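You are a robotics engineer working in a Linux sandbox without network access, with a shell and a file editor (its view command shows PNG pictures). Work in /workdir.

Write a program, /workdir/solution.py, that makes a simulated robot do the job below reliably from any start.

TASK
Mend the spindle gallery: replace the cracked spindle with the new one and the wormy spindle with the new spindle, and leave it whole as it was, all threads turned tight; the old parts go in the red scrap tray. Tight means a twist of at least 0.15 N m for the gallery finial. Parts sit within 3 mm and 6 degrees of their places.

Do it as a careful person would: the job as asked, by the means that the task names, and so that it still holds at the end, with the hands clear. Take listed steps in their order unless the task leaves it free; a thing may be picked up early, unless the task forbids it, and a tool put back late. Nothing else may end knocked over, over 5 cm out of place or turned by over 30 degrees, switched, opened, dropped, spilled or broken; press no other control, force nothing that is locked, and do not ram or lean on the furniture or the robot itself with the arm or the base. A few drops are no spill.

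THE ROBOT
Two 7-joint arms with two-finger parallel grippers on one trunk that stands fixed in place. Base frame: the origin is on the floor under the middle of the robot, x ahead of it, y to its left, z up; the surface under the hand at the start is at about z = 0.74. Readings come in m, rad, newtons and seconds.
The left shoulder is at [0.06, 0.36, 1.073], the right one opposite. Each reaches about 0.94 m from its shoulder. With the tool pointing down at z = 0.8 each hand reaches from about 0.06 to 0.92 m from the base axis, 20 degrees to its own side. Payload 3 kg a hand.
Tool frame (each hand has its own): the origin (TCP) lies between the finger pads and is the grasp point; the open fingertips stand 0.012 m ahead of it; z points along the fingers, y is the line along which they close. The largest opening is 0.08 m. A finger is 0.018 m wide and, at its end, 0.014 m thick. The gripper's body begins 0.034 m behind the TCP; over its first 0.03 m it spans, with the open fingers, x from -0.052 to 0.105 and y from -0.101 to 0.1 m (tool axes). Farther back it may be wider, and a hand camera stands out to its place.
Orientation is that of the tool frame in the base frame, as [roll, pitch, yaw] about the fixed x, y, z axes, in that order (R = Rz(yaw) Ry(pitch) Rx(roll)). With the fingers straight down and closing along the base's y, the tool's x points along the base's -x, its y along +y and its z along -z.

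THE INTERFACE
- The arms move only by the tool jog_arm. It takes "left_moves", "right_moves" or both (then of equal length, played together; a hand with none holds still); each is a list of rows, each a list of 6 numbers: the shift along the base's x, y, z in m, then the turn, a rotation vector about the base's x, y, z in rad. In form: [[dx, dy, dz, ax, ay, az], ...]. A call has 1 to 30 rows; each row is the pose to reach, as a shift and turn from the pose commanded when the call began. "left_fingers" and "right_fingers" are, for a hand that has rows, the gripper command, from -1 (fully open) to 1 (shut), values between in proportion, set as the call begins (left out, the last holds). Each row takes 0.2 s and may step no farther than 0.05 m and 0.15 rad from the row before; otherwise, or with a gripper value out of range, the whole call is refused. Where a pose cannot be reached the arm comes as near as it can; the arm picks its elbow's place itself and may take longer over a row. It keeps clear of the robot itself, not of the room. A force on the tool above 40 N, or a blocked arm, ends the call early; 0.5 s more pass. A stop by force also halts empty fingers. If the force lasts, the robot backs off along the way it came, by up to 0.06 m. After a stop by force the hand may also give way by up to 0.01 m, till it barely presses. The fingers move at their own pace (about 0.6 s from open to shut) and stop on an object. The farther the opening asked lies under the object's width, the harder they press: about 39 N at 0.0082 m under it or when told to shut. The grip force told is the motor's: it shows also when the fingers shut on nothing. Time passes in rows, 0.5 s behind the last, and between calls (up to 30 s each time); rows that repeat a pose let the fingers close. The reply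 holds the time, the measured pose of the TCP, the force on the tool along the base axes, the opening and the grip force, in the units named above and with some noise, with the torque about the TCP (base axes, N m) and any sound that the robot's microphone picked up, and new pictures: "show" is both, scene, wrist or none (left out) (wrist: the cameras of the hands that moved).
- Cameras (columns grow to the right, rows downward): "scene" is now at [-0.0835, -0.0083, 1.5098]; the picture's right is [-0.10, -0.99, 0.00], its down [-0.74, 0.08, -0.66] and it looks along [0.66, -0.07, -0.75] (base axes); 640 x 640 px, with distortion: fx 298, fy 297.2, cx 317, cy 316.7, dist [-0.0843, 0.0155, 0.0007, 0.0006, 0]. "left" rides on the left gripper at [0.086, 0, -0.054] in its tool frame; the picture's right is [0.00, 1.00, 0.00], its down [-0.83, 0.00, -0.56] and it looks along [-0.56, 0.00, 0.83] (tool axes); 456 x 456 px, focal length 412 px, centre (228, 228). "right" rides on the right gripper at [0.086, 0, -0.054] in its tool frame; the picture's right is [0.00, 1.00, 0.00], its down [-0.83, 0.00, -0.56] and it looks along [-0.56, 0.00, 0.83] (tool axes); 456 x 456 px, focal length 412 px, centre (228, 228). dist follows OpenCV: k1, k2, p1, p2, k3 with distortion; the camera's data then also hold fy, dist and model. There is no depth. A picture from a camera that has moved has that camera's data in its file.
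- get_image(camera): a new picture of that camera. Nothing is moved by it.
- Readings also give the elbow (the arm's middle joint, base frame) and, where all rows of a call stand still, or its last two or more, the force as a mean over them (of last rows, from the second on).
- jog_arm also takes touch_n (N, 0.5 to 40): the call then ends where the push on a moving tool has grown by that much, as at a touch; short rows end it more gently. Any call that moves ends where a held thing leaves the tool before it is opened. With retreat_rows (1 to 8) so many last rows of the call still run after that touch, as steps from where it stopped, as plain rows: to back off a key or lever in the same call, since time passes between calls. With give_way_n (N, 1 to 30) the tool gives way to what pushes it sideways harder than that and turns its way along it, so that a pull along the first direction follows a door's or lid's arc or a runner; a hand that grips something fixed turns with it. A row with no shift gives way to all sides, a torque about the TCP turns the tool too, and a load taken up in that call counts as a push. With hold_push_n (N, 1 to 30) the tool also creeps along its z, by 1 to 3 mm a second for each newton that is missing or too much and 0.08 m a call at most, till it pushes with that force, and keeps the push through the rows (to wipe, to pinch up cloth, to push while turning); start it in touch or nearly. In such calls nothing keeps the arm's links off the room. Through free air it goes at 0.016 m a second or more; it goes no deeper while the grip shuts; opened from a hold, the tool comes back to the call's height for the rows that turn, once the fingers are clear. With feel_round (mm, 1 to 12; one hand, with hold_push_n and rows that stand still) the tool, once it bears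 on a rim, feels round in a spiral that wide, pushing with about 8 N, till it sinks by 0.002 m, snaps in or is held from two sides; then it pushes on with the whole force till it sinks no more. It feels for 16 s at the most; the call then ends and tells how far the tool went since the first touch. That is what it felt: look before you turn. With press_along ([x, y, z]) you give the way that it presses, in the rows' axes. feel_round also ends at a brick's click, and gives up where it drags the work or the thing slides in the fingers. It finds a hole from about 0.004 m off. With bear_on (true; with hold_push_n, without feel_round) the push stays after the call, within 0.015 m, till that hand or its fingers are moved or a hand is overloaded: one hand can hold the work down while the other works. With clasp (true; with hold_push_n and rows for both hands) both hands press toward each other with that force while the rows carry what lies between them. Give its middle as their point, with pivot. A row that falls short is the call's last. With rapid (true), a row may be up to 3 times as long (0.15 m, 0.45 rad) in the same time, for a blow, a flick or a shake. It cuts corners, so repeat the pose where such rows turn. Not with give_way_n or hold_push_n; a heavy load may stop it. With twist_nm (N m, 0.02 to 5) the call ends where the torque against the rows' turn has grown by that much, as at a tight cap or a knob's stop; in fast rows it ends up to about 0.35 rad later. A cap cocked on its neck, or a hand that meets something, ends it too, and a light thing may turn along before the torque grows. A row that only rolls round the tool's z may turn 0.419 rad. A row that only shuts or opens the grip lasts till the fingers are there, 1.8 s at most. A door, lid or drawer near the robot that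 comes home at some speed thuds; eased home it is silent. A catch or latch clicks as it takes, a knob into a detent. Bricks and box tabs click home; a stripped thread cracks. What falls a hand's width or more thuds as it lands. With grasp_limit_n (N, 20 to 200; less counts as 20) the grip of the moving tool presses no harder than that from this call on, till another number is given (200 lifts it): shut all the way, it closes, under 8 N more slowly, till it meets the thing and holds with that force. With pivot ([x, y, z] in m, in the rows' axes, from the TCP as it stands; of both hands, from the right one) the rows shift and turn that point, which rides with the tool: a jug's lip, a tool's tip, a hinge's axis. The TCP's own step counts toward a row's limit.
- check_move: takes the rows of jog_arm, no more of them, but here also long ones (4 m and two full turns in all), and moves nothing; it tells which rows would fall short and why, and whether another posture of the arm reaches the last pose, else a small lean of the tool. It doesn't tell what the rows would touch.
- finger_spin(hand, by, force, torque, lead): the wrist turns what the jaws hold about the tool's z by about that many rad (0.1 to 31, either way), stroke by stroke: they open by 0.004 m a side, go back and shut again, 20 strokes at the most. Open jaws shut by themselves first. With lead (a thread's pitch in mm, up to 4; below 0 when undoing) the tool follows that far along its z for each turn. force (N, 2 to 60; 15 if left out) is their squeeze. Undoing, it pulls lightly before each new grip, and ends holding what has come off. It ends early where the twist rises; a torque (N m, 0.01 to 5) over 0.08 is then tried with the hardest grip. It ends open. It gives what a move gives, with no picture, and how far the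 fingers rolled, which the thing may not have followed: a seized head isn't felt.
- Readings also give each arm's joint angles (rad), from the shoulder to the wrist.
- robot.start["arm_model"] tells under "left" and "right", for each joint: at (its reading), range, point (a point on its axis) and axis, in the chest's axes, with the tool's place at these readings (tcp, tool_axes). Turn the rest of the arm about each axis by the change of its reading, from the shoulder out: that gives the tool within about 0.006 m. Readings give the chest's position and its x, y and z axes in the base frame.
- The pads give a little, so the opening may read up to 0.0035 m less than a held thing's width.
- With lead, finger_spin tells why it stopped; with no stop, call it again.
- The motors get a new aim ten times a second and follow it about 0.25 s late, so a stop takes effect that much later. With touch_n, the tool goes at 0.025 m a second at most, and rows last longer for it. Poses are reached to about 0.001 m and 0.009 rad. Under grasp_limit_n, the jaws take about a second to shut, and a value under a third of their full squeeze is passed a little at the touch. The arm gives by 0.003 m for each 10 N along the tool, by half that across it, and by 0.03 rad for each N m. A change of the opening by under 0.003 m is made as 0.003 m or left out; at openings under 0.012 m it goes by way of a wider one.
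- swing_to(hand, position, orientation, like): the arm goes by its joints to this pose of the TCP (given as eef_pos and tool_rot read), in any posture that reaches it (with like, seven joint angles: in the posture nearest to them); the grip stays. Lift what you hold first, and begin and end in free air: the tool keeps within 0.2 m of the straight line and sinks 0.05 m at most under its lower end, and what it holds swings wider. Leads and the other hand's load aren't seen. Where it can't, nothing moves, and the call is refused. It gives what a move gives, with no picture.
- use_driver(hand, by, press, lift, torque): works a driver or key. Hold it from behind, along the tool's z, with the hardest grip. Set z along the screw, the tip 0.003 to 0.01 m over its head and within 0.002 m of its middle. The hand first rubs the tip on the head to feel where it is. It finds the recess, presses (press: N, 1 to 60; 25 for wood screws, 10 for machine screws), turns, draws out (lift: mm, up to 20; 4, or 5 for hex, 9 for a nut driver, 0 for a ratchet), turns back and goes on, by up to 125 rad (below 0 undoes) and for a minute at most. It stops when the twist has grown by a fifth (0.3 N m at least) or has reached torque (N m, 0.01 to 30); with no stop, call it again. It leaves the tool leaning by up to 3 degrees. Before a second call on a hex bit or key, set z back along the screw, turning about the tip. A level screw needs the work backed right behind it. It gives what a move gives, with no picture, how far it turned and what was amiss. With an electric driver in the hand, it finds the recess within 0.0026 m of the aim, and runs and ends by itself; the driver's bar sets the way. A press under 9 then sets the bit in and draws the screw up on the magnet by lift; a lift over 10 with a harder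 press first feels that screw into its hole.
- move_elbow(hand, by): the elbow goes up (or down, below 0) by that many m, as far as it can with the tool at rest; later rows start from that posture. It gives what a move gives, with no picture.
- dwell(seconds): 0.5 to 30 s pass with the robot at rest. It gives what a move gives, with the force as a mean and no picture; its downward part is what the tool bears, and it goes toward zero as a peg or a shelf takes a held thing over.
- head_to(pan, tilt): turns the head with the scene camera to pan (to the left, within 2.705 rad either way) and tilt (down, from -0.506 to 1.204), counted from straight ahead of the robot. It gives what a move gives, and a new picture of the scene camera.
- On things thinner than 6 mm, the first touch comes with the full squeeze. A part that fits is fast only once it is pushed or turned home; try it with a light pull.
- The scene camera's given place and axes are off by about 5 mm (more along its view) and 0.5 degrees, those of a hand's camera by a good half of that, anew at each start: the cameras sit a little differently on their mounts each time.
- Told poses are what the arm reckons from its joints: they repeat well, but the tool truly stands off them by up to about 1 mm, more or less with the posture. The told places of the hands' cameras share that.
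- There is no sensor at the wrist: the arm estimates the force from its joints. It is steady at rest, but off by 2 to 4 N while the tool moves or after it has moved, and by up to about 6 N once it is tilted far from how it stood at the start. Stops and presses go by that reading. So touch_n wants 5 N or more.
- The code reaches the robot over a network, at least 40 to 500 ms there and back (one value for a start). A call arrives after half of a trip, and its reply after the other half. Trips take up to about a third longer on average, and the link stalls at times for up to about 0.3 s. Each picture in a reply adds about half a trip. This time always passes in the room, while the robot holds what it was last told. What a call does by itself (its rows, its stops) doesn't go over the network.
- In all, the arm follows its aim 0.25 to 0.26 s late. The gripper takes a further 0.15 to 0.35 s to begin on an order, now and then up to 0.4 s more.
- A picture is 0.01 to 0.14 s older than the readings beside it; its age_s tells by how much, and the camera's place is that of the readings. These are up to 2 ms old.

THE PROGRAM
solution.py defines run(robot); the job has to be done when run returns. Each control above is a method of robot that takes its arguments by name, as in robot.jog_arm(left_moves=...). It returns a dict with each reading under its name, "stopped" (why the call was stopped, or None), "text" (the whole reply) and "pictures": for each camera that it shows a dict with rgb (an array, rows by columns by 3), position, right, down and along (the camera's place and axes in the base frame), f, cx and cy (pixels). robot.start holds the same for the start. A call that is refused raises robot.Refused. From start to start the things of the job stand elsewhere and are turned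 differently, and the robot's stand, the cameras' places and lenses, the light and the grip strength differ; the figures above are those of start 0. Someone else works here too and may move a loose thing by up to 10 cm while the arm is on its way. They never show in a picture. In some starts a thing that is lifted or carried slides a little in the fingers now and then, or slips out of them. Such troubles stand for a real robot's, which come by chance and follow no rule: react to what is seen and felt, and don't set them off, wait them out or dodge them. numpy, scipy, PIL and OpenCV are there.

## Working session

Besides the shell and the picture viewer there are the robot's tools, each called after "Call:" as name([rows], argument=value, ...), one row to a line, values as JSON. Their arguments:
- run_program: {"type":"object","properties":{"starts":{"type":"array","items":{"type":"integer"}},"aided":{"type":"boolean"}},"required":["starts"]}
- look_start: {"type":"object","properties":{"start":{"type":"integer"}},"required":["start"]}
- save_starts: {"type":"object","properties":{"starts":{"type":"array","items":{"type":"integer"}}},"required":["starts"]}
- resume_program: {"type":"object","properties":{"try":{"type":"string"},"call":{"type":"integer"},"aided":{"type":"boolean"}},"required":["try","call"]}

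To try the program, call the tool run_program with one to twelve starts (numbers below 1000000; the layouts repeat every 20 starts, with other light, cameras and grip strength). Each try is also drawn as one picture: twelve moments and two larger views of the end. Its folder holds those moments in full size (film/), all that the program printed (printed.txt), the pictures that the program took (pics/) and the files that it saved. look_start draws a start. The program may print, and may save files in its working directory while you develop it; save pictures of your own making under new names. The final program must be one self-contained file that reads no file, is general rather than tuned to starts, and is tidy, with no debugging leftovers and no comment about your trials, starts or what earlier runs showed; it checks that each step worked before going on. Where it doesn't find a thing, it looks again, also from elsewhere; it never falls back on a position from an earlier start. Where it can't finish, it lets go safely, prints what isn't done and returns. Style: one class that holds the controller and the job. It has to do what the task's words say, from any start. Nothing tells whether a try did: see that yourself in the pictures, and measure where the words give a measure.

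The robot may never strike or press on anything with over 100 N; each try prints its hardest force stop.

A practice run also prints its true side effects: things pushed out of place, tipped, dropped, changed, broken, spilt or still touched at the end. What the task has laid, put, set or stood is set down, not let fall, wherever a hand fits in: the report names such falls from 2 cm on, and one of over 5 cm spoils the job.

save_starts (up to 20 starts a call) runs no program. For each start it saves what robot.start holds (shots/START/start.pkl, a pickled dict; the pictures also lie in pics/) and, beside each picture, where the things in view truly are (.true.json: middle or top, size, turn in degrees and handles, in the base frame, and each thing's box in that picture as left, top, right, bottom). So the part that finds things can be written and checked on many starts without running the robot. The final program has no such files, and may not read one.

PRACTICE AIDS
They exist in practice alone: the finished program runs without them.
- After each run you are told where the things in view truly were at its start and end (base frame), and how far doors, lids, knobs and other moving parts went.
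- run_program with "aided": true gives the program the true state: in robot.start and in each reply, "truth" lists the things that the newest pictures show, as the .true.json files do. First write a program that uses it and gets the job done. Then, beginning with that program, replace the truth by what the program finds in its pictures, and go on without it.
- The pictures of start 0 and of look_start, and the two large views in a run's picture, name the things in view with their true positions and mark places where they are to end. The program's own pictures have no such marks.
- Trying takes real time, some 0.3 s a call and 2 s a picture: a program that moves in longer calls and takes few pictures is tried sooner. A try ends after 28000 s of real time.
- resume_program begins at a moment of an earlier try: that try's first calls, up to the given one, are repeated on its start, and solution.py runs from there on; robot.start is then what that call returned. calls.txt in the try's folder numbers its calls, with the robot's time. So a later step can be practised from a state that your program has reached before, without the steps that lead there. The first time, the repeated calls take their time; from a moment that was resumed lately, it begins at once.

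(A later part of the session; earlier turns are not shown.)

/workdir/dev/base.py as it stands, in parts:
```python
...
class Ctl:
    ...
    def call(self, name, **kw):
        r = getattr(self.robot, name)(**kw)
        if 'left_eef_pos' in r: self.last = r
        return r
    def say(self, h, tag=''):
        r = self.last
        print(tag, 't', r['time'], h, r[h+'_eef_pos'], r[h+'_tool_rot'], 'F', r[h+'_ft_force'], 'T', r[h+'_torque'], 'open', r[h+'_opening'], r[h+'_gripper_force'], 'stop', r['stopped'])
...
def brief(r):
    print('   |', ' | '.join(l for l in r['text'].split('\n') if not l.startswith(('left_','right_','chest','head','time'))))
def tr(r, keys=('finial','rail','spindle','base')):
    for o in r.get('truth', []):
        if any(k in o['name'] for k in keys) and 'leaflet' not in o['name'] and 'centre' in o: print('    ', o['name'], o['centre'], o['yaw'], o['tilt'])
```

Call:
resume_program(try="005_start0", call=87, aided=true)

```text
start 0: the program ran to its end; ended at 512 s after 101 calls; force stops 0; side effects: gallery spindle2 is still touched; gallery rail is still touched; picture: runs/007_start0/film.png
truly, at the start (base frame, m): spindle middle [0.515, 0.185, 0.808], turned -90.0 degrees; spindle middle [0.67, 0.047, 0.818], turned -90.0 degrees; spindle middle [0.515, 0.125, 0.808], turned -90.0 degrees; spindle middle [0.67, -0.107, 0.818], turned -90.0 degrees; top rail middle [0.67, -0.005, 0.869], turned -90.0 degrees; gallery finial middle [0.67, -0.005, 0.891], turned -90.0 degrees; cracked spindle middle [0.67, 0.097, 0.818], turned -90.0 degrees; wormy spindle middle [0.67, -0.057, 0.818], turned -90.0 degrees; scrap tray top [0.497, -0.109, 0.744], turned -90.0 degrees; spindle gallery leaflet middle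 [0.837, -0.047, 0.873], turned -93.0 degrees; gallery base middle [0.67, -0.005, 0.817], turned -90.0 degrees; red scrap tray middle [0.497, -0.109, 0.757], turned -90.0 degrees; red tape gun middle [0.614, 0.434, 0.769], turned 10.0 degrees
truly, at the end (base frame, m): spindle middle [0.515, 0.185, 0.808], turned -90.0 degrees; spindle middle [0.669, 0.047, 0.818], turned -90.0 degrees; spindle middle [0.671, 0.095, 0.831], turned -90.0 degrees; spindle middle [0.669, -0.107, 0.818], turned -90.0 degrees; top rail middle [0.45, -0.35, 1.047], turned -90.0 degrees; gallery finial middle [0.42, 0.05, 0.755], turned -101.0 degrees; cracked spindle middle [0.518, -0.11, 0.754], turned 0.0 degrees; wormy spindle middle [0.669, -0.057, 0.818], turned -90.0 degrees; scrap tray top [0.497, -0.13, 0.744], turned -91.0 degrees; gallery base middle [0.669, -0.005, 0.817], turned -90.0 degrees; spindle gallery leaflet middle [0.837, -0.047, 0.873], turned -93.0 degrees; red scrap tray middle [0.497, -0.13, 0.757], turned -91.0 degrees; red tape gun middle [0.614, 0.434, 0.769], turned 10.0 degrees
1, -0.1] [3.136, -0.007, -3.141] [-0.4, 0.0, 1.2]
[-0.4, 0.0, 0.0] [0.0, 0.0, -0.1] [3.136, -0.007, -3.141] [-0.7, -1.3, 1.2]
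[-0.4, 0.0, 0.0] [0.0, 0.1, -0.1] [3.136, -0.007, -3.141] [-0.6, -1.2, 1.1]
[-0.4, 0.0, 0.0] [0.0, 0.0, 0.0] [3.136, -0.007, -3.141] [-0.5, -1.1, 1.2]
[-0.4, 0.0, 0.0] [-0.9, 0.1, 0.1] [3.136, -0.007, -3.141] [0.2, -1.3, 1.3]
[0.0, 0.4, 0.0] [0.0, 0.1, -0.1] [3.136, -0.007, -3.141] [0.3, -1.2, 1.4]
[0.0, 0.4, 0.0] [0.0, 0.9, 0.1] [3.136, -0.007, -3.141] [-0.1, -1.7, 0.3]
[0.0, 0.4, 0.0] [0.0, -0.1, -0.1] [3.136, -0.007, -3.141] [-0.1, -1.5, 0.3]
[0.0, 0.4, 0.0] [0.2, 1.3, 0.0] [3.136, -0.007, -3.141] [-1.3, -2.1, 0.5]
[0.0, -0.4, 0.0] [-0.2, -1.3, -0.1] [3.135, -0.007, -3.141] [-0.2, -1.3, 0.5]
[0.0, -0.4, 0.0] [0.1, -0.1, -0.0] [3.137, -0.007, -3.141] [0.0, -1.2, 0.7]
[0.0, -0.4, 0.0] [0.0, 0.0, 0.0] [3.137, -0.007, -3.141] [-0.2, -1.2, 0.5]
[0.0, -0.4, 0.0] [-0.1, -0.7, -0.1] [3.135, -0.007, 3.141] [-0.1, -0.7, 1.2]
[0, 0] [1.6, 0.2, 0.2] from [0.0, 0.2, -0.3] to [0.0, -0.1, -8.2] False [0.3, -0.9, 2.4] [0.669, 0.096, 0.822] 0
[1.0, 0.0] [1.0, 0.4, 0.3, 0.8, 0.4, 0.5] from [0.3, 0.6, 0.0] to [0.4, 0.4, -8.1] False [-0.9, -1.1, 0.5] [0.67, 0.096, 0.822] 0
[2.0, 0.0] [1.9, 0.4, 0.6, 0.7, 0.4, 0.5] from [1.6, 0.8, -0.1] to [2.0, 0.3, -7.9] False [0.6, -1.6, 0.8] [0.671, 0.096, 0.823] 1
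[1.0, 1.0] [1.3, 0.7, 0.4, 0.5, 0.5, 0.4] from [1.2, 0.6, 0.8] to [1.1, 0.5, -7.3] False [-0.1, -0.9, 1.9] [0.67, 0.096, 0.823] 1
[1.0, -1.0] [1.6, 0.7, 0.3, 0.3, 0.3, 0.8] from [0.9, -1.3, -0.5] to [1.2, -0.4, -3.2] True [0.6, -1.9, 1.2] [0.67, 0.095, 0.827] 2
[0.0, 1.0] [2.7, 0.2] from [0.1, 0.8, 0.6] to [0.8, 1.0, -1.9] True [-0.4, -1.4, -0.3] [0.668, 0.097, 0.829] 2
[0.0, -1.0] [1.9, 0.7, 0.3, 0.3, 0.3, 0.3] from [0.7, -1.0, 0.5] to [1.0, -0.8, -7.4] False [-0.6, -1.1, 1.3] [0.669, 0.096, 0.823] 1
[-1.0, 0.0] [2.0, 0.4, 0.3, 0.8, 1.1, 0.3] from [-1.7, 0.1, -0.2] to [-0.9, -0.3, -1.9] True [-0.5, -1.2, 1.2] [0.667, 0.096, 0.829] 1
[2.0, 1.0] [3.2, 0.6, 0.6, 0.3, 0.4, 0.2] from [1.9, 0.8, -0.5] to [2.5, 1.0, -7.8] False [-0.6, -1.9, 1.3] [0.671, 0.097, 0.823] 1
[2.0, -1.0] [2.2, 0.6, 0.6, 0.9, 0.4, 0.5] from [2.4, -0.5, -0.8] to [2.3, -0.2, -7.9] False [1.3, -1.3, 1.9] [0.671, 0.096, 0.823] 1
[1.0, 2.0] [2.6, 0.8, 0.3, 0.5, 0.5, 0.1] from [0.9, 2.0, -0.4] to [1.4, 1.2, -3.2] True [0.4, -0.7, 0.7] [0.669, 0.097, 0.827] 1
[3.0, 0.0] [2.5, 0.9, 0.7, 0.4, 0.4, 0.8] from [3.3, -0.7, -0.1] to [3.4, -0.7, -3.1] True [0.2, -1.6, 0.4] [0.671, 0.096, 0.828] 1
```

```bash
cd /workdir; cut -c1-200 runs/007_start0/printed.txt | head -20
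```

```text
small steps
[0.4, 0.0, 0.0] [-0.2, -0.2, 0.0] [3.137, -0.007, 3.141] [-0.5, -1.0, 1.5]
[0.4, 0.0, 0.0] [1.0, -0.0, -0.2] [3.135, -0.007, 3.142] [-0.4, 0.3, 1.4]
[0.4, 0.0, 0.0] [-0.0, -0.2, 0.2] [3.136, -0.007, -3.141] [-0.4, 0.1, 1.2]
[0.4, 0.0, 0.0] [0.0, 0.1, -0.1] [3.136, -0.007, -3.141] [-0.4, 0.0, 1.2]
[-0.4, 0.0, 0.0] [0.0, 0.0, -0.1] [3.136, -0.007, -3.141] [-0.7, -1.3, 1.2]
[-0.4, 0.0, 0.0] [0.0, 0.1, -0.1] [3.136, -0.007, -3.141] [-0.6, -1.2, 1.1]
[-0.4, 0.0, 0.0] [0.0, 0.0, 0.0] [3.136, -0.007, -3.141] [-0.5, -1.1, 1.2]
[-0.4, 0.0, 0.0] [-0.9, 0.1, 0.1] [3.136, -0.007, -3.141] [0.2, -1.3, 1.3]
[0.0, 0.4, 0.0] [0.0, 0.1, -0.1] [3.136, -0.007, -3.141] [0.3, -1.2, 1.4]
[0.0, 0.4, 0.0] [0.0, 0.9, 0.1] [3.136, -0.007, -3.141] [-0.1, -1.7, 0.3]
[0.0, 0.4, 0.0] [0.0, -0.1, -0.1] [3.136, -0.007, -3.141] [-0.1, -1.5, 0.3]
[0.0, 0.4, 0.0] [0.2, 1.3, 0.0] [3.136, -0.007, -3.141] [-1.3, -2.1, 0.5]
[0.0, -0.4, 0.0] [-0.2, -1.3, -0.1] [3.135, -0.007, -3.141] [-0.2, -1.3, 0.5]
[0.0, -0.4, 0.0] [0.1, -0.1, -0.0] [3.137, -0.007, -3.141] [0.0, -1.2, 0.7]
[0.0, -0.4, 0.0] [0.0, 0.0, 0.0] [3.137, -0.007, -3.141] [-0.2, -1.2, 0.5]
[0.0, -0.4, 0.0] [-0.1, -0.7, -0.1] [3.135, -0.007, 3.141] [-0.1, -0.7, 1.2]
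[0, 0] [1.6, 0.2, 0.2] from [0.0, 0.2, -0.3] to [0.0, -0.1, -8.2] False [0.3, -0.9, 2.4] [0.669, 0.096, 0.822] 0
[1.0, 0.0] [1.0, 0.4, 0.3, 0.8, 0.4, 0.5] from [0.3, 0.6, 0.0] to [0.4, 0.4, -8.1] False [-0.9, -1.1, 0.5] [0.67, 0.096, 0.822] 0
[2.0, 0.0] [1.9, 0.4, 0.6, 0.7, 0.4, 0.5] from [1.6, 0.8, -0.1] to [2.0, 0.3, -7.9] False [0.6, -1.6, 0.8] [0.671, 0.096, 0.823] 1
```

```bash
cd /workdir; cat dev/base.py > solution.py; cat >> solution.py <<'EOF'

def run(robot):
    c = Ctl(robot)
    h = 'right'
    for by, tq in [(31, 0.25), (31, 0.25), (3, 0.25), (3, 0.4), (3, 0.6), (3, 0.9)]:
        r = c.call('finger_spin', hand=h, by=by, force=15, torque=tq, lead=1.0); c.say(h, 'spin %s' % tq); brief(r)
        r = robot.get_image(camera=h); tr(r, ['finial', 'base'])
    print([t for t in r['truth'] if 'finial' in t['name']])
EOF
```

```text
(no output)
```

Call:
resume_program(try="006_start0", call=154, aided=true)

```text
start 0: the program ran to its end; ended at 714 s after 12 calls; force stops 0; side effects: none; picture: runs/008_start0/film.png
truly, at the start (base frame, m): spindle middle [0.515, 0.185, 0.808], turned -90.0 degrees; spindle middle [0.67, 0.047, 0.818], turned -90.0 degrees; spindle middle [0.515, 0.125, 0.808], turned -90.0 degrees; spindle middle [0.67, -0.107, 0.818], turned -90.0 degrees; top rail middle [0.67, -0.005, 0.869], turned -90.0 degrees; gallery finial middle [0.67, -0.005, 0.891], turned -90.0 degrees; cracked spindle middle [0.67, 0.097, 0.818], turned -90.0 degrees; wormy spindle middle [0.67, -0.057, 0.818], turned -90.0 degrees; scrap tray top [0.497, -0.109, 0.744], turned -90.0 degrees; spindle gallery leaflet middle [0.837, -0.047, 0.873], turned -93.0 degrees; gallery base middle [0.67, -0.005, 0.817], turned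 -90.0 degrees; red scrap tray middle [0.497, -0.109, 0.757], turned -90.0 degrees; red tape gun middle [0.614, 0.434, 0.769], turned 10.0 degrees
truly, at the end (base frame, m): spindle middle [0.515, 0.185, 0.808], turned -90.0 degrees; spindle middle [0.671, 0.047, 0.818], turned -91.0 degrees; spindle middle [0.731, 0.074, 0.75], turned 179.0 degrees; spindle middle [0.67, -0.107, 0.818], turned -90.0 degrees; top rail middle [0.67, -0.006, 0.869], turned -90.0 degrees; gallery finial middle [0.67, -0.005, 0.891], turned -112.0 degrees; cracked spindle middle [0.518, -0.11, 0.754], turned 0.0 degrees; wormy spindle middle [0.67, -0.057, 0.818], turned -92.0 degrees; scrap tray top [0.497, -0.13, 0.744], turned -91.0 degrees; gallery base middle [0.67, -0.005, 0.817], turned -90.0 degrees; spindle gallery leaflet middle [0.838, -0.047, 0.873], turned -93.0 degrees; red scrap tray middle [0.497, -0.13, 0.757], turned -91.0 degrees; red tape gun middle [0.614, 0.434, 0.769], turned 10.0 degrees; brown carton right bottom flap middle [0.492, 0.655, 0.745], turned to -0.0 degrees (shut 90.0, open 0.0)
truly, parts that move: brown carton right bottom flap turns from 90 (shut) to 0 (open) degrees: -0 at the start, -0 to -0 on the way, -0 at the end
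spin 0.25 t 542.1 right [0.6702, -0.005, 0.8982] [3.14, -0.012, 1.557] F [0.9, -0.5, -0.9] T [0.03, 0.1, 0.07] open 0.0387 0.0 stop None
   | fingers rolled: 17.279 | strokes: 7
     gallery finial [0.67, -0.006, 0.894] -15.0 0
     gallery base [0.67, -0.006, 0.817] -90.0 0
spin 0.25 t 605.6 right [0.6698, -0.0064, 0.8958] [3.124, -0.007, 1.548] F [0.5, -0.5, -0.6] T [0.19, 0.01, 0.11] open 0.0385 0.0 stop None
   | fingers rolled: 15.708 | strokes: 6
     gallery finial [0.67, -0.006, 0.892] 163.0 0
     gallery base [0.67, -0.006, 0.817] -90.0 0
spin 0.25 t 630.4 right [0.6703, -0.0052, 0.8953] [3.122, 0.0, 1.684] F [1.4, -0.5, -0.4] T [-0.04, 0.11, 0.08] open 0.0387 0.0 stop None
   | fingers rolled: 3.002 | strokes: 3
     gallery finial [0.67, -0.005, 0.891] -6.0 0
     gallery base [0.67, -0.005, 0.817] -90.0 0
spin 0.4 t 663.5 right [0.6704, -0.0055, 0.8952] [3.126, 0.007, 1.86] F [0.8, 0.7, -1.4] T [-0.08, 0.01, 0.1] open 0.0387 0.0 stop it turns too hard, or the strokes slip, at about 0.37 N m
   | fingers rolled: 1.553 | strokes: 4 | stopped: it turns too hard, or the strokes slip, at about 0.37 N m
     gallery finial [0.67, -0.005, 0.891] -111.0 0
     gallery base [0.67, -0.005, 0.817] -90.0 0
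spin 0.6 t 688.6 right [0.6698, -0.0052, 0.8954] [3.128, 0.009, 1.998] F [2.5, -1.1, -1.4] T [0.11, 0.14, 0.02] open 0.0392 0.1 stop None
   | fingers rolled: 3.002 | strokes: 3
     gallery finial [0.67, -0.005, 0.891] -112.0 0
     gallery base [0.67, -0.005, 0.817] -90.0 0
spin 0.9 t 713.5 right [0.6699, -0.0054, 0.8954] [3.132, 0.014, 2.141] F [1.7, -2.4, -1.1] T [0.26, 0.08, 0.08] open 0.0392 0.1 stop None
   | fingers rolled: 3.002 | strokes: 3
     gallery finial [0.67, -0.005, 0.891] -112.0 0
     gallery base [0.67, -0.005, 0.817] -90.0 0
[{'name': 'gallery finial', 'centre': [0.67, -0.005, 0.891], 'size': [0.026, 0.026, 0.03], 'yaw': -112.0, 'tilt': 0, 'foot_top_z': [0.876, 0.906]}]
```

```bash
cd /workdir; cut -c1-300 runs/008_start0/printed.txt | head -12
```

```text
spin 0.25 t 542.1 right [0.6702, -0.005, 0.8982] [3.14, -0.012, 1.557] F [0.9, -0.5, -0.9] T [0.03, 0.1, 0.07] open 0.0387 0.0 stop None
   | fingers rolled: 17.279 | strokes: 7
     gallery finial [0.67, -0.006, 0.894] -15.0 0
     gallery base [0.67, -0.006, 0.817] -90.0 0
spin 0.25 t 605.6 right [0.6698, -0.0064, 0.8958] [3.124, -0.007, 1.548] F [0.5, -0.5, -0.6] T [0.19, 0.01, 0.11] open 0.0385 0.0 stop None
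   | fingers rolled: 15.708 | strokes: 6
     gallery finial [0.67, -0.006, 0.892] 163.0 0
     gallery base [0.67, -0.006, 0.817] -90.0 0
spin 0.25 t 630.4 right [0.6703, -0.0052, 0.8953] [3.122, 0.0, 1.684] F [1.4, -0.5, -0.4] T [-0.04, 0.11, 0.08] open 0.0387 0.0 stop None
   | fingers rolled: 3.002 | strokes: 3
     gallery finial [0.67, -0.005, 0.891] -6.0 0
     gallery base [0.67, -0.005, 0.817] -90.0 0
```

```bash
cd /workdir; cat > dev/vis.py <<'EOF'
from types import SimpleNamespace as NS

import cv2
import numpy as np
from scipy.ndimage import gaussian_filter1d
from scipy.spatial.transform import Rotation

MM = 0.001
UP = np.array([0.0, 0.0, 1.0])


# ---------------------------------------------------------------- poses

def turn(vector):
    return Rotation.from_rotvec(vector).as_matrix()


def pose(p, R=None):
    T = np.eye(4)
    T[:3, 3] = p
    if R is not None:
        T[:3, :3] = R
    return T


def nudge(T, d):
    """T shifted by d[:3] and turned by d[3:], both in its own axes."""
    return T @ pose(d[:3], turn(d[3:]))


def place(T, points):
    return np.asarray(points, float) @ T[:3, :3].T + T[:3, 3]


def inverse(T):
    return pose(-T[:3, :3].T @ T[:3, 3], T[:3, :3].T)


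def unit(v):
    return v / np.maximum(np.linalg.norm(v, axis=-1, keepdims=True), 1e-12)


# ---------------------------------------------------------------- shapes

def box(size, z, at=(0, 0), traced=True):
    low = np.array([at[0] - size[0] / 2, at[1] - size[1] / 2, z[0]]) * MM
    high = np.array([at[0] + size[0] / 2, at[1] + size[1] / 2, z[1]]) * MM
    return NS(kind='box', low=low, high=high, traced=traced)


def lathe(profile, at=(0, 0), lift=0, traced=True):
    z, r = np.array(profile, float).T * MM
    return NS(kind='lathe', z=z + lift * MM, r=r, at=np.array(at) * MM, traced=traced)


def bore(radius, z, at):
    return NS(kind='bore', r=radius * MM, z=z * MM, at=np.array(at) * MM, traced=True)


def bounds(s):
    if s.kind == 'box':
        return s.low, s.high
    return np.r_[s.at - s.r.max(), s.z[0]], np.r_[s.at + s.r.max(), s.z[-1]]


def hidden(shapes, points, eye, skin=0.15 * MM):
    """Which points have one of the solid shapes between them and the eye."""
    way = eye - points
    way[np.abs(way) < 1e-9] = 1e-9
    out = np.zeros(len(points), bool)
    for s in shapes:
        if s.kind == 'bore':
            continue
        low, high = bounds(s)
        a, b = (low + skin - points) / way, (high - skin - points) / way
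        enter = np.maximum(np.minimum(a, b).max(1), 0)
        leave = np.minimum(np.maximum(a, b).min(1), 1)
        hit = np.flatnonzero((enter < leave) & ~out)
        if s.kind == 'lathe' and len(hit):
            t = np.linspace(enter[hit], leave[hit], 40, axis=1)
            q = points[hit, None] + t[..., None] * way[hit, None]
            radius = np.linalg.norm(q[..., :2] - s.at, axis=2)
            hit = hit[(radius < np.interp(q[..., 2], s.z, s.r) - skin).any(1)]
        out[hit] = True
    return out


def ring(at, radius, z, gap):
    angle = np.linspace(0, 2 * np.pi, int(np.clip(2 * np.pi * radius / gap, 12, 64)), endpoint=False)
    out = np.c_[np.cos(angle), np.sin(angle), 0 * angle]
    return np.r_[at, z] + radius * out, np.cross(UP, out), out


def outline(s, eye, gap):
    """Yields (points, tangents, outward directions, is-silhouette) for the edges of a shape."""
    if s.kind == 'bore':
        points, tangents, out = ring(s.at, s.r, s.z, gap / 2)
        if eye[2] > s.z:
            yield points, tangents, -out, np.ones(len(points), bool)
    elif s.kind == 'box':
        axes = np.eye(3)
        for k, i, j in ((0, 1, 2), (1, 2, 0), (2, 0, 1)):
            count = max(2, int((s.high[k] - s.low[k]) / gap / 2))
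            along = np.linspace(s.low[k], s.high[k], count + 2)[1:-1]
            for si, ci in ((-1, s.low[i]), (1, s.high[i])):
                for sj, cj in ((-1, s.low[j]), (1, s.high[j])):
                    faces = int(si * (eye[i] - ci) > 0) + int(sj * (eye[j] - cj) > 0)
                    if faces:
                        points = np.outer(along, axes[k]) + ci * axes[i] + cj * axes[j]
                        yield (points, np.tile(axes[k], (count, 1)),
                               np.tile(si * axes[i] + sj * axes[j], (count, 1)), np.full(count, faces == 1))
    else:
        z, r = np.r_[s.z[0], s.z, s.z[-1]], np.r_[0, s.r, 0]
        slope = unit(np.c_[np.diff(r), np.diff(z)])
        e = eye[:2] - s.at
        far, bearing = np.linalg.norm(e) + 1e-9, np.arctan2(e[1], e[0])
        for i, (dr, dz) in enumerate(slope):
            if i:
                points, tangents, out = ring(s.at, r[i], z[i], gap)
                normals = [b * out - a * UP for a, b in slope[i - 1:i + 1]]
                faces = sum(((n * (eye - points)).sum(1) > 0).astype(int) for n in normals)
                bend = slope[i - 1, 0] * dz - slope[i - 1, 1] * dr
                keep = ((faces == 1) & (bend > 0)) | ((faces == 2) & (bend > 0.6))
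                yield points[keep], tangents[keep], (normals[0] + normals[1])[keep], faces[keep] == 1
            cosine = (r[i] + (eye[2] - z[i]) * dr / dz) / far if dz > 0.1 else 1.0
            count = int((z[i + 1] - z[i]) / gap)
            if abs(cosine) < 1 and count:
                share = (np.arange(count) + 0.5) / count
                for angle in (bearing + np.arccos(cosine), bearing - np.arccos(cosine)):
                    out = np.array([np.cos(angle), np.sin(angle), 0])
                    start = np.r_[s.at, z[i]] + r[i] * out
                    step = (r[i + 1] - r[i]) * out + (z[i + 1] - z[i]) * UP
                    yield (start + np.outer(share, step), np.tile(unit(step), (count, 1)),
                           np.tile(dz * out - dr * UP, (count, 1)), np.ones(count, bool))


# ---------------------------------------------------------------- pictures

def make_view(picture, mount=np.zeros(6), covers=()):
    told = pose(picture['position'], Rotation.from_matrix(
        np.c_[picture['right'], picture['down'], picture['along']]).as_matrix())
    rgb = cv2.GaussianBlur(np.asarray(picture['rgb'], np.float32), (0, 0), 0.6)
    return NS(rgb=rgb, told=told, eye=nudge(told, mount), covers=list(covers),
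              focal=np.array([picture['f'], picture.get('fy', picture['f'])]),
              centre=np.array([picture['cx'], picture['cy']]), dist=picture.get('dist'))


def project(view, points, eye=None):
    q = place(inverse(view.eye if eye is None else eye), points)
    xy = q[..., :2] / np.maximum(q[..., 2:], 1e-4)
    if view.dist is not None:
        k1, k2, p1, p2, k3 = view.dist
        x, y = np.clip(xy[..., 0], -2, 2), np.clip(xy[..., 1], -2, 2)
        r2 = x * x + y * y
        gain = 1 + r2 * (k1 + r2 * (k2 + r2 * k3))
        xy = np.stack([x * gain + 2 * p1 * x * y + p2 * (r2 + 2 * x * x),
                       y * gain + 2 * p2 * x * y + p1 * (r2 + 2 * y * y)], -1)
    return xy * view.focal + view.centre


def in_frame(view, pixels, margin=0):
    size = np.array(view.rgb.shape[1::-1])
    return ((pixels >= margin) & (pixels <= size - 1 - margin)).all(-1)


def sample(image, pixels):
    flat = np.asarray(pixels, np.float32).reshape(-1, 2)
    padded = np.zeros((len(flat) // 1000 + 1, 1000, 2), np.float32)
    padded.reshape(-1, 2)[:len(flat)] = flat
    values = cv2.remap(image, padded, None, cv2.INTER_LINEAR, borderMode=cv2.BORDER_REPLICATE)
    return values.reshape(-1, *image.shape[2:])[:len(flat)].reshape(*pixels.shape[:-1], *image.shape[2:])


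def covered(view, points):
    out = np.zeros(len(points), bool)
    for shapes, T in view.covers:
        back = inverse(T)
        out |= hidden(shapes, place(back, points), place(back, view.eye[:3, 3]))
    return out


def trace(view, shapes, T, spacing=3.0):
    """The visible edge points of a thing at pose T, with their pixels and outward normals there."""
    eye = place(inverse(T), view.eye[:3, 3])
    gap = spacing * max(np.linalg.norm(eye), 0.1) / view.focal[0]
    parts = [(*edge, np.full(len(edge[0]), i)) for i, s in enumerate(shapes) if s.traced
             for edge in outline(s, eye, gap)]
    points, tangents, outward, silhouette, part = (np.concatenate(c) for c in zip(*parts))
    pixels = project(view, place(T, points))
    keep = np.flatnonzero(in_frame(view, pixels, 3))
    keep = keep[~hidden(shapes, points[keep], eye) & ~covered(view, place(T, points[keep]))]
    points, pixels = points[keep], pixels[keep]
    along = unit(project(view, place(T, points + 1e-4 * tangents[keep])) - pixels)
    normals = np.c_[along[:, 1], -along[:, 0]]
    out = project(view, place(T, points + 1e-4 * outward[keep])) - pixels
    normals *= np.where((normals * out).sum(1) < 0, -1, 1)[:, None]
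    return NS(points=points, pixels=pixels, normals=normals, silhouette=silhouette[keep], part=part[keep])


def find_edges(view, marks, reach):
    """For each mark, how far along its normal the clearest edge within reach lies, and how sure that is."""
    steps = np.arange(-reach - 2, reach + 2.01, 0.5)
    along = marks.normals[:, ::-1] * [-1, 1]
    lines = marks.pixels[:, None] + steps[None, :, None] * marks.normals[:, None]
    colours = sum(sample(view.rgb, lines + k * along[:, None]) for k in (-1, 0, 1)) / 3
    slope = np.linalg.norm(gaussian_filter1d(colours, 1.4, axis=1, order=1, mode='nearest'), axis=2) * 2
    level = np.linalg.norm(colours, axis=2).mean(1) + 40
    clarity = slope / level[:, None]
    peak = (slope >= np.roll(slope, 1, 1)) & (slope > np.roll(slope, -1, 1)) & (np.abs(steps) <= reach)
    merit = peak * clarity / (clarity + 0.04) * np.exp(-0.5 * (steps / reach) ** 2)
    best = np.clip(merit.argmax(1), 1, len(steps) - 2)
    rows = np.arange(len(best))
    a, b, c = (slope[rows, best + k] for k in (-1, 0, 1))
    offset = steps[best] + 0.5 * np.clip((a - c) / np.minimum(2 * (a - 2 * b + c), -1e-6), -0.5, 0.5)
    sure = peak[rows, best] * np.clip((clarity[rows, best] - 0.008) / 0.03, 0, 1)
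    return offset, sure


def fit(views, shapes, T, spread, mount=None, reaches=(8, 6, 4, 3, 2, 2)):
    """Refines pose T so that the shapes' edges lie on those in the pictures.

    spread is how far the pose may be off, along and about its own axes. With a mount, the camera's
    offset from its told place is refined too. support is the share of edge points that were found.
    """
    spread = np.array(spread, float)
    x = np.zeros(6)
    if mount is not None:
        spread, x = np.r_[spread, [3 * MM] * 3, [0.006] * 3], np.r_[x, mount]
    support, count = 0.0, 0
    for reach in reaches:
        found = []
        for view in views:
            if mount is not None:
                view.eye = nudge(view.told, x[6:])
            marks = trace(view, shapes, nudge(T, x[:6]))
            if len(marks.points):
                offset, sure = find_edges(view, marks, reach)
                found.append((view, marks, marks.pixels + offset[:, None] * marks.normals, sure))
        if not found:
            return NS(T=T, support=0.0, count=0, mount=mount)

        def misses(x):
            at = nudge(T, x[:6])
            return np.concatenate([
                ((project(v, place(at, m.points), None if mount is None else nudge(v.told, x[6:])) - seen)
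                 * m.normals).sum(1) for v, m, seen, _ in found])

        sure = np.concatenate([f[3] for f in found])
        miss = misses(x)
        J = np.stack([(misses(x + 1e-5 * e) - miss) / 1e-5 for e in np.eye(len(x))], 1) * spread
        step = np.zeros(len(x))
        for scale in np.geomspace(reach / 2, max(0.6, reach / 6), 6):
            weight = sure / (1 + ((miss + J @ step) / scale) ** 2) ** 2 / 4
            step = -np.linalg.solve(J.T @ (J * weight[:, None]) + np.eye(len(x)),
                                    J.T @ (weight * miss) + x / spread)
        x = x + step * spread
        good = (np.abs(miss + J @ step) < 1.0) & (sure > 0.3)
        rim = np.concatenate([f[1].silhouette for f in found])
        support, count = float(good[rim].mean()) if rim.any() else 0.0, int(rim.sum())
    return NS(T=nudge(T, x[:6]), support=support, count=count, mount=x[6:])
EOF
cat > dev/dbg.py <<'EOF'
import json, glob, cv2, numpy as np
def load_pic(path):
    path = path[:-4] if path.endswith('.png') else path
    d = json.load(open(path + '.json'))
    d['rgb'] = cv2.imread(path + '.png')[..., ::-1].copy()
    return d
def overlay(V, view, items, scale=2, gain=None, rot=True, reach=2):
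    im = view.rgb.copy()
    if gain is None: gain = min(2.5, 200 / np.percentile(im, 90))
    im = cv2.resize(np.clip(im * gain, 0, 255).astype('uint8')[..., ::-1].copy(), None, fx=scale, fy=scale, interpolation=cv2.INTER_CUBIC)
    for shapes, T in items:
        m = V.trace(view, shapes, T)
        if not len(m.points): continue
        off, sure = V.find_edges(view, m, reach)
        for p, o, s in zip(m.pixels, off, sure):
            col = (255, 0, 255) if (abs(o) < 1 and s > 0.3) else (0, 0, 255) if s > 0.3 else (255, 80, 0)
            cv2.circle(im, tuple(np.round(((p + 0.5) * scale - 0.5) * 16).astype(int)), 12, col, -1, cv2.LINE_AA, 4)
    return cv2.rotate(im, cv2.ROTATE_180) if rot else im
def grid(ims, out, cols=2):
    ims = list(ims)
    while len(ims) % cols: ims.append(np.zeros_like(ims[0]))
    cv2.imwrite(out, np.vstack([np.hstack(ims[i:i + cols]) for i in range(0, len(ims), cols)]))
EOF
cat > dev/t1.py <<'EOF'
import sys; sys.path.insert(0,'dev')
import vis as V, time
from vis import *
from dbg import *
np.set_printoptions(precision=4, suppress=True, linewidth=150)
files = sorted(glob.glob('runs/002_start0/pics/*right.png'))[1:]
views = [make_view(load_pic(f)) for f in files]
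def rail(s=(52,102,153), r=6):
    return [box((34,340),(110,124))] + [bore(r,124,(0,k*y)) for y in s for k in (-1,1)] + [lathe([(124,13),(136,13),(154,6)], traced=False), box((44,340),(0,22),traced=False)]
T = pose([0.67,-0.005,0.752])
t=time.time()
use=[views[i] for i in (0,1,2,3,4,5,6,9)]
f = fit(use, rail(), T, [0.003,0.003,0.003,0.001,0.001,0.01], mount=np.zeros(6), reaches=(10,10,8,6,4,3,2,2))
print(time.time()-t, f.T, f.support, f.count, f.mount)
for v in use:
    m=trace(v,rail(),f.T); off,s=find_edges(v,m,3)
    print([round(float(np.median(off[m.part==k])),2) if (m.part==k).any() else None for k in range(7)])
for k,y in enumerate([-153,-102,-52,52,102,153]):
    g=fit(use,[bore(6,124,(0,y))],f.T,[0.002,0.002,1e-6,1e-6,1e-6,1e-6],reaches=(4,3,2))
    print(y,(g.T-f.T)[:3,3]*1000,g.support)
grid([overlay(V,views[i],[(rail(),f.T)]) for i in (0,1,5,9)],'pics/z.png')
EOF
python3 dev/t1.py
```

```text
0.23476076126098633 [[ 1.      0.0009  0.0001  0.6692]
 [-0.0009  1.     -0.0012 -0.0067]
 [-0.0001  0.0012  1.      0.7518]
 [ 0.      0.      0.      1.    ]] 0.632830626450116 1724 [-0.0037 -0.0014  0.0019 -0.0037  0.0009  0.0021]
[-0.13, 1.16, 1.14, 1.08, 1.21, 0.45, 0.58]
[-0.34, 0.52, None, 0.6, None, -0.03, None]
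[0.12, None, 0.33, None, 0.73, None, 0.65]
[-0.2, 0.24, 0.24, 0.53, 1.6, None, None]
[-0.14, 0.64, -0.05, 0.92, 0.67, None, None]
[-0.15, -0.23, None, -0.15, None, -0.82, None]
[0.04, 0.48, -0.51, 1.36, None, None, None]
[-0.04, 1.3, 1.06, 1.34, 0.91, 1.35, 0.44]
-153 [-0.3525  0.2803  0.0004] 0.4107142857142857
-102 [-0.7327  0.0728  0.0001] 0.460093896713615
-52 [-0.1082 -0.0424 -0.    ] 0.3755868544600939
52 [0.3611 0.1988 0.0002] 0.46994535519125685
102 [0.8605 0.4188 0.0005] 0.4186046511627907
153 [ 0.3973 -0.3595 -0.0005] 0.6219512195121951
```

View /workdir/pics/z.png

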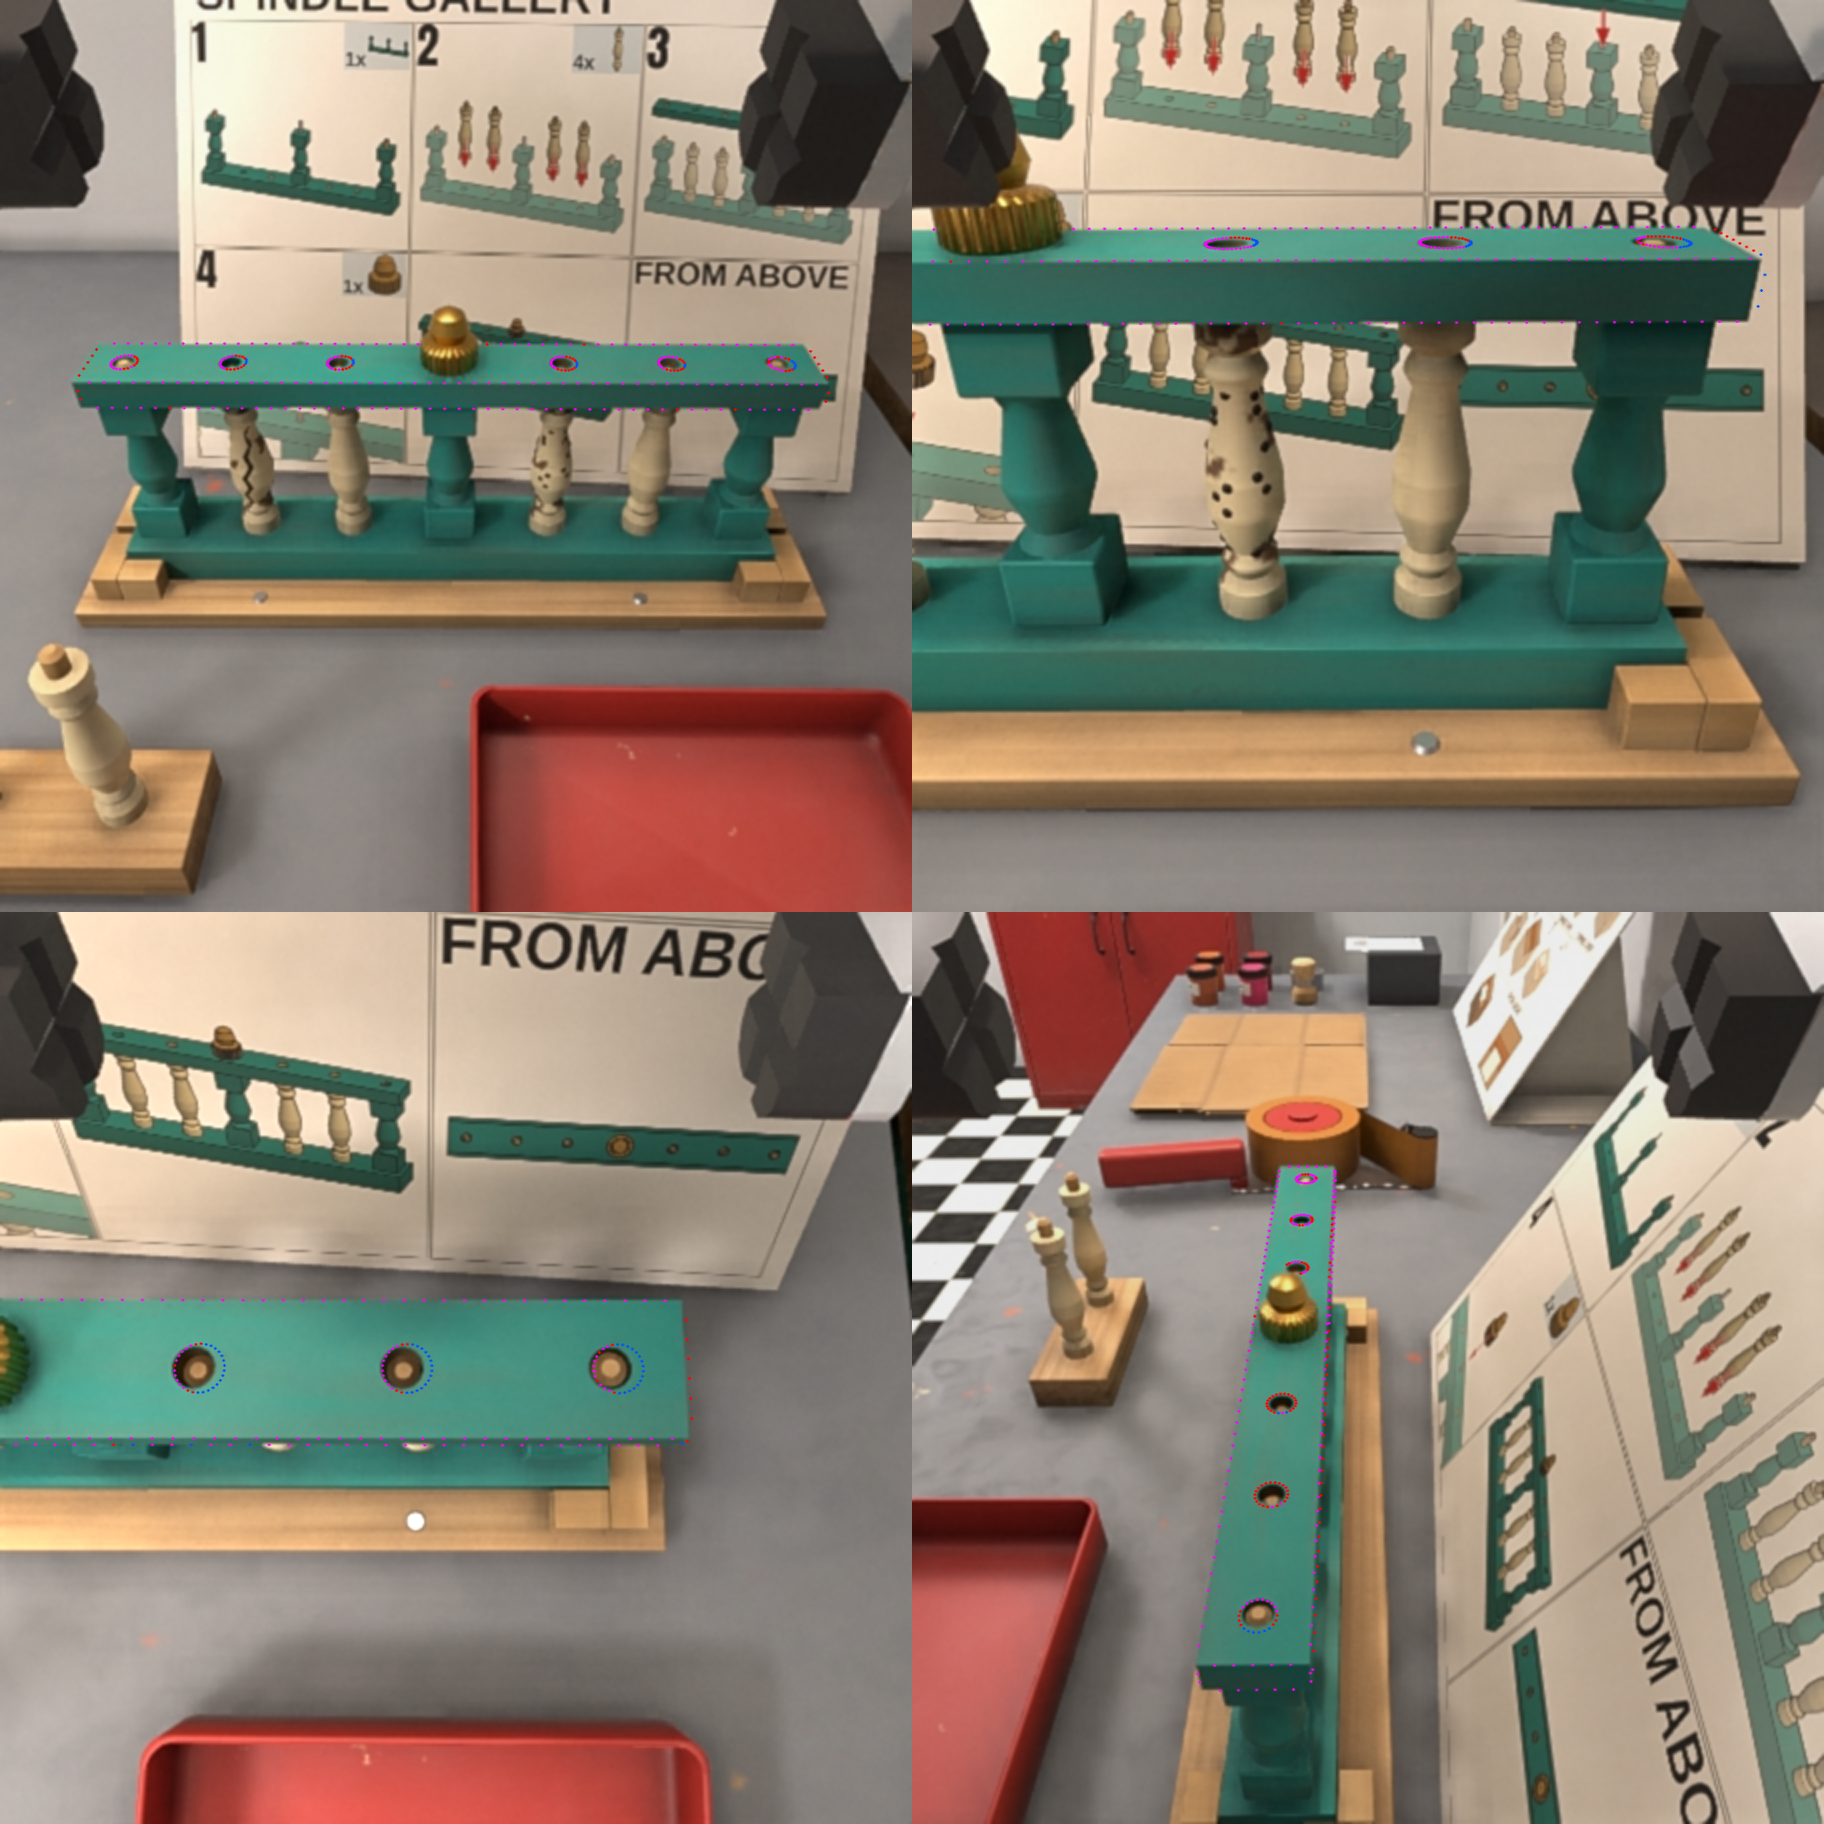

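```bash
cd /workdir; cat > dev/geo.py <<'EOF'
import sys; sys.path.insert(0,'dev')
import vis as V, time
from vis import *
from dbg import *
from scipy.spatial import cKDTree
np.set_printoptions(precision=4, suppress=True, linewidth=150)
def fit_geo(pairs, make, par, free, reaches=(4,3,3,2,2,2), sig=1.5):
    par = dict(par); p0 = dict(par)
    for reach in reaches:
        A=[];b=[];W=[]
        for v,T in pairs:
            m = trace(v, make(par), T, 2.0)
            if not len(m.points): continue
            off, s = find_edges(v, m, reach)
            cols=[]
            for k in free:
                q=dict(par); q[k]+=0.02
                m2=trace(v, make(q), T, 2.0)
                key=lambda m: np.c_[m.pixels, m.normals*6, m.part*50]
                d,i=cKDTree(key(m2)).query(key(m))
                dd=((m2.pixels[i]-m.pixels)*m.normals).sum(1)
                cols.append(np.where((d<0.3), dd/0.02, 0))
            A.append(np.stack(cols,1)); b.append(off); W.append(s)
        A=np.vstack(A);b=np.concatenate(b);W=np.concatenate(W)
        x=np.array([par[k]-p0[k] for k in free]); st=np.zeros(len(free))
        for sc in (reach,reach/2,reach/3,0.6,0.6):
            w=W/(1+((b-A@st)/sc)**2)**2
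            st=np.linalg.solve(A.T@(A*w[:,None])+np.eye(len(free))/sig**2, A.T@(w*b)-x/sig**2)
        for k,d in zip(free,st): par[k]+=d
    print({k:round(float(par[k]),2) for k in free})
    return par
EOF
cat > dev/t1.py <<'EOF'
exec(open('dev/geo.py').read())
files = sorted(glob.glob('runs/002_start0/pics/*right.png'))[1:]
views = [make_view(load_pic(f)) for f in files]
def rail(p):
    return [box((p['w'],p['l']),(124-p['t'],124))] + [bore(r,124,(0,k*y)) for y,r in ((p['a'],p['r']),(p['b'],p['r']),(p['c'],p['rc'])) for k in (-1,1)] + [lathe([(124,13),(136,13),(154,6)], traced=False), box((44,340),(0,22),traced=False)]
P=dict(w=34,l=340,t=14,a=52,b=102,c=152,r=5,rc=5)
T = pose([0.67,-0.005,0.752])
use=[views[i] for i in (0,1,2,3,4,5,6,9)]
mount=np.zeros(6)
for it in range(3):
    f = fit(use, rail(P), T, [0.003,0.003,0.003,0.001,0.001,0.01], mount=mount, reaches=(10,10,8,6,4,3,2,2)); mount=f.mount
    print(f.T[:3,3], Rotation.from_matrix(f.T[:3,:3]).as_rotvec(), f.support, f.count, f.mount)
    P=fit_geo([(v,f.T) for v in use], rail, P, list(P))
for v in views: v.eye=nudge(v.told,mount)
def base(p):
    s=[box((p['bw'],p['bl']),(p['b0'],p['b1']))]
    for y in (-p['c'],0,p['c']):
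        s+=[box((p['lw'],p['lw']),(p['b1'],p['l1']),(0,y)), box((p['uw'],p['uw']),(p['u0'],110),(0,y)),
            lathe([(p['l1'],p['r0']),(p['z1'],p['r1']),(p['z2'],p['r2']),(p['z3'],p['r3']),(p['u0'],p['r4'])],(0,y))]
    s+=[box((34,340),(110,124),traced=False)]
    s+=[lathe([(22,9),(110,9)],(0,y),traced=False) for y in (-102,-52,52,102)]
    s+=[box((p['kw'],p['kl']),(p['b0'],p['k1']),(i*p['kx'],j*p['ky'])) for i in (-1,1) for j in (-1,1)]
    s+=[box((p['dw'],p['dl']),(-12,p['b0']))]
    return s
B=dict(bw=44,bl=340,b0=0,b1=22,c=152,lw=28,l1=44,uw=28,u0=90,r0=11,z1=49,r1=8,z2=63,r2=13,z3=86,r3=8,r4=9,kw=12,kl=36,k1=14,kx=29,ky=166,dw=100,dl=380)
B=fit_geo([(v,f.T) for v in use+[views[7],views[8]]], base, B, list(B), reaches=(8,8,6,6,4,4,3,3,2,2), sig=3)
grid([overlay(V,views[i],[(base(B),f.T)]) for i in (0,1,2,3)],'pics/z.png')
EOF
python3 dev/t1.py
```

```text
[ 0.6698 -0.006   0.7522] [ 0.0016  0.     -0.0006] 0.9492614001284522 1557 [-0.0041 -0.0009  0.0023 -0.0038  0.0003  0.0022]
{'w': 33.94, 'l': 340.05, 't': 13.84, 'a': 52.0, 'b': 102.08, 'c': 152.05, 'r': 5.01, 'rc': 5.09}
[ 0.6697 -0.0059  0.7521] [ 0.0016 -0.0001 -0.0008] 0.953757225433526 1557 [-0.004  -0.0009  0.0024 -0.0037  0.0004  0.0023]
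{'w': 33.93, 'l': 340.08, 't': 13.8, 'a': 52.0, 'b': 102.09, 'c': 152.06, 'r': 5.01, 'rc': 5.09}
[ 0.6697 -0.0059  0.7521] [ 0.0016 -0.0001 -0.0007] 0.9511881824020553 1557 [-0.004  -0.0009  0.0024 -0.0036  0.0004  0.0023]
{'w': 33.93, 'l': 340.1, 't': 13.78, 'a': 52.0, 'b': 102.1, 'c': 152.06, 'r': 5.0, 'rc': 5.09}
{'bw': 43.9, 'bl': 340.49, 'b0': -0.39, 'b1': 21.75, 'c': 152.0, 'lw': 24.94, 'l1': 44.11, 'uw': 25.15, 'u0': 90.58, 'r0': 12.97, 'z1': 48.59, 'r1': 7.84, 'z2': 62.24, 'r2': 12.19, 'z3': 83.94, 'r3': 7.84, 'r4': 11.0, 'kw': 13.81, 'kl': 33.27, 'k1': 16.66, 'kx': 29.84, 'ky': 167.85, 'dw': 89.99, 'dl': 389.13}
```

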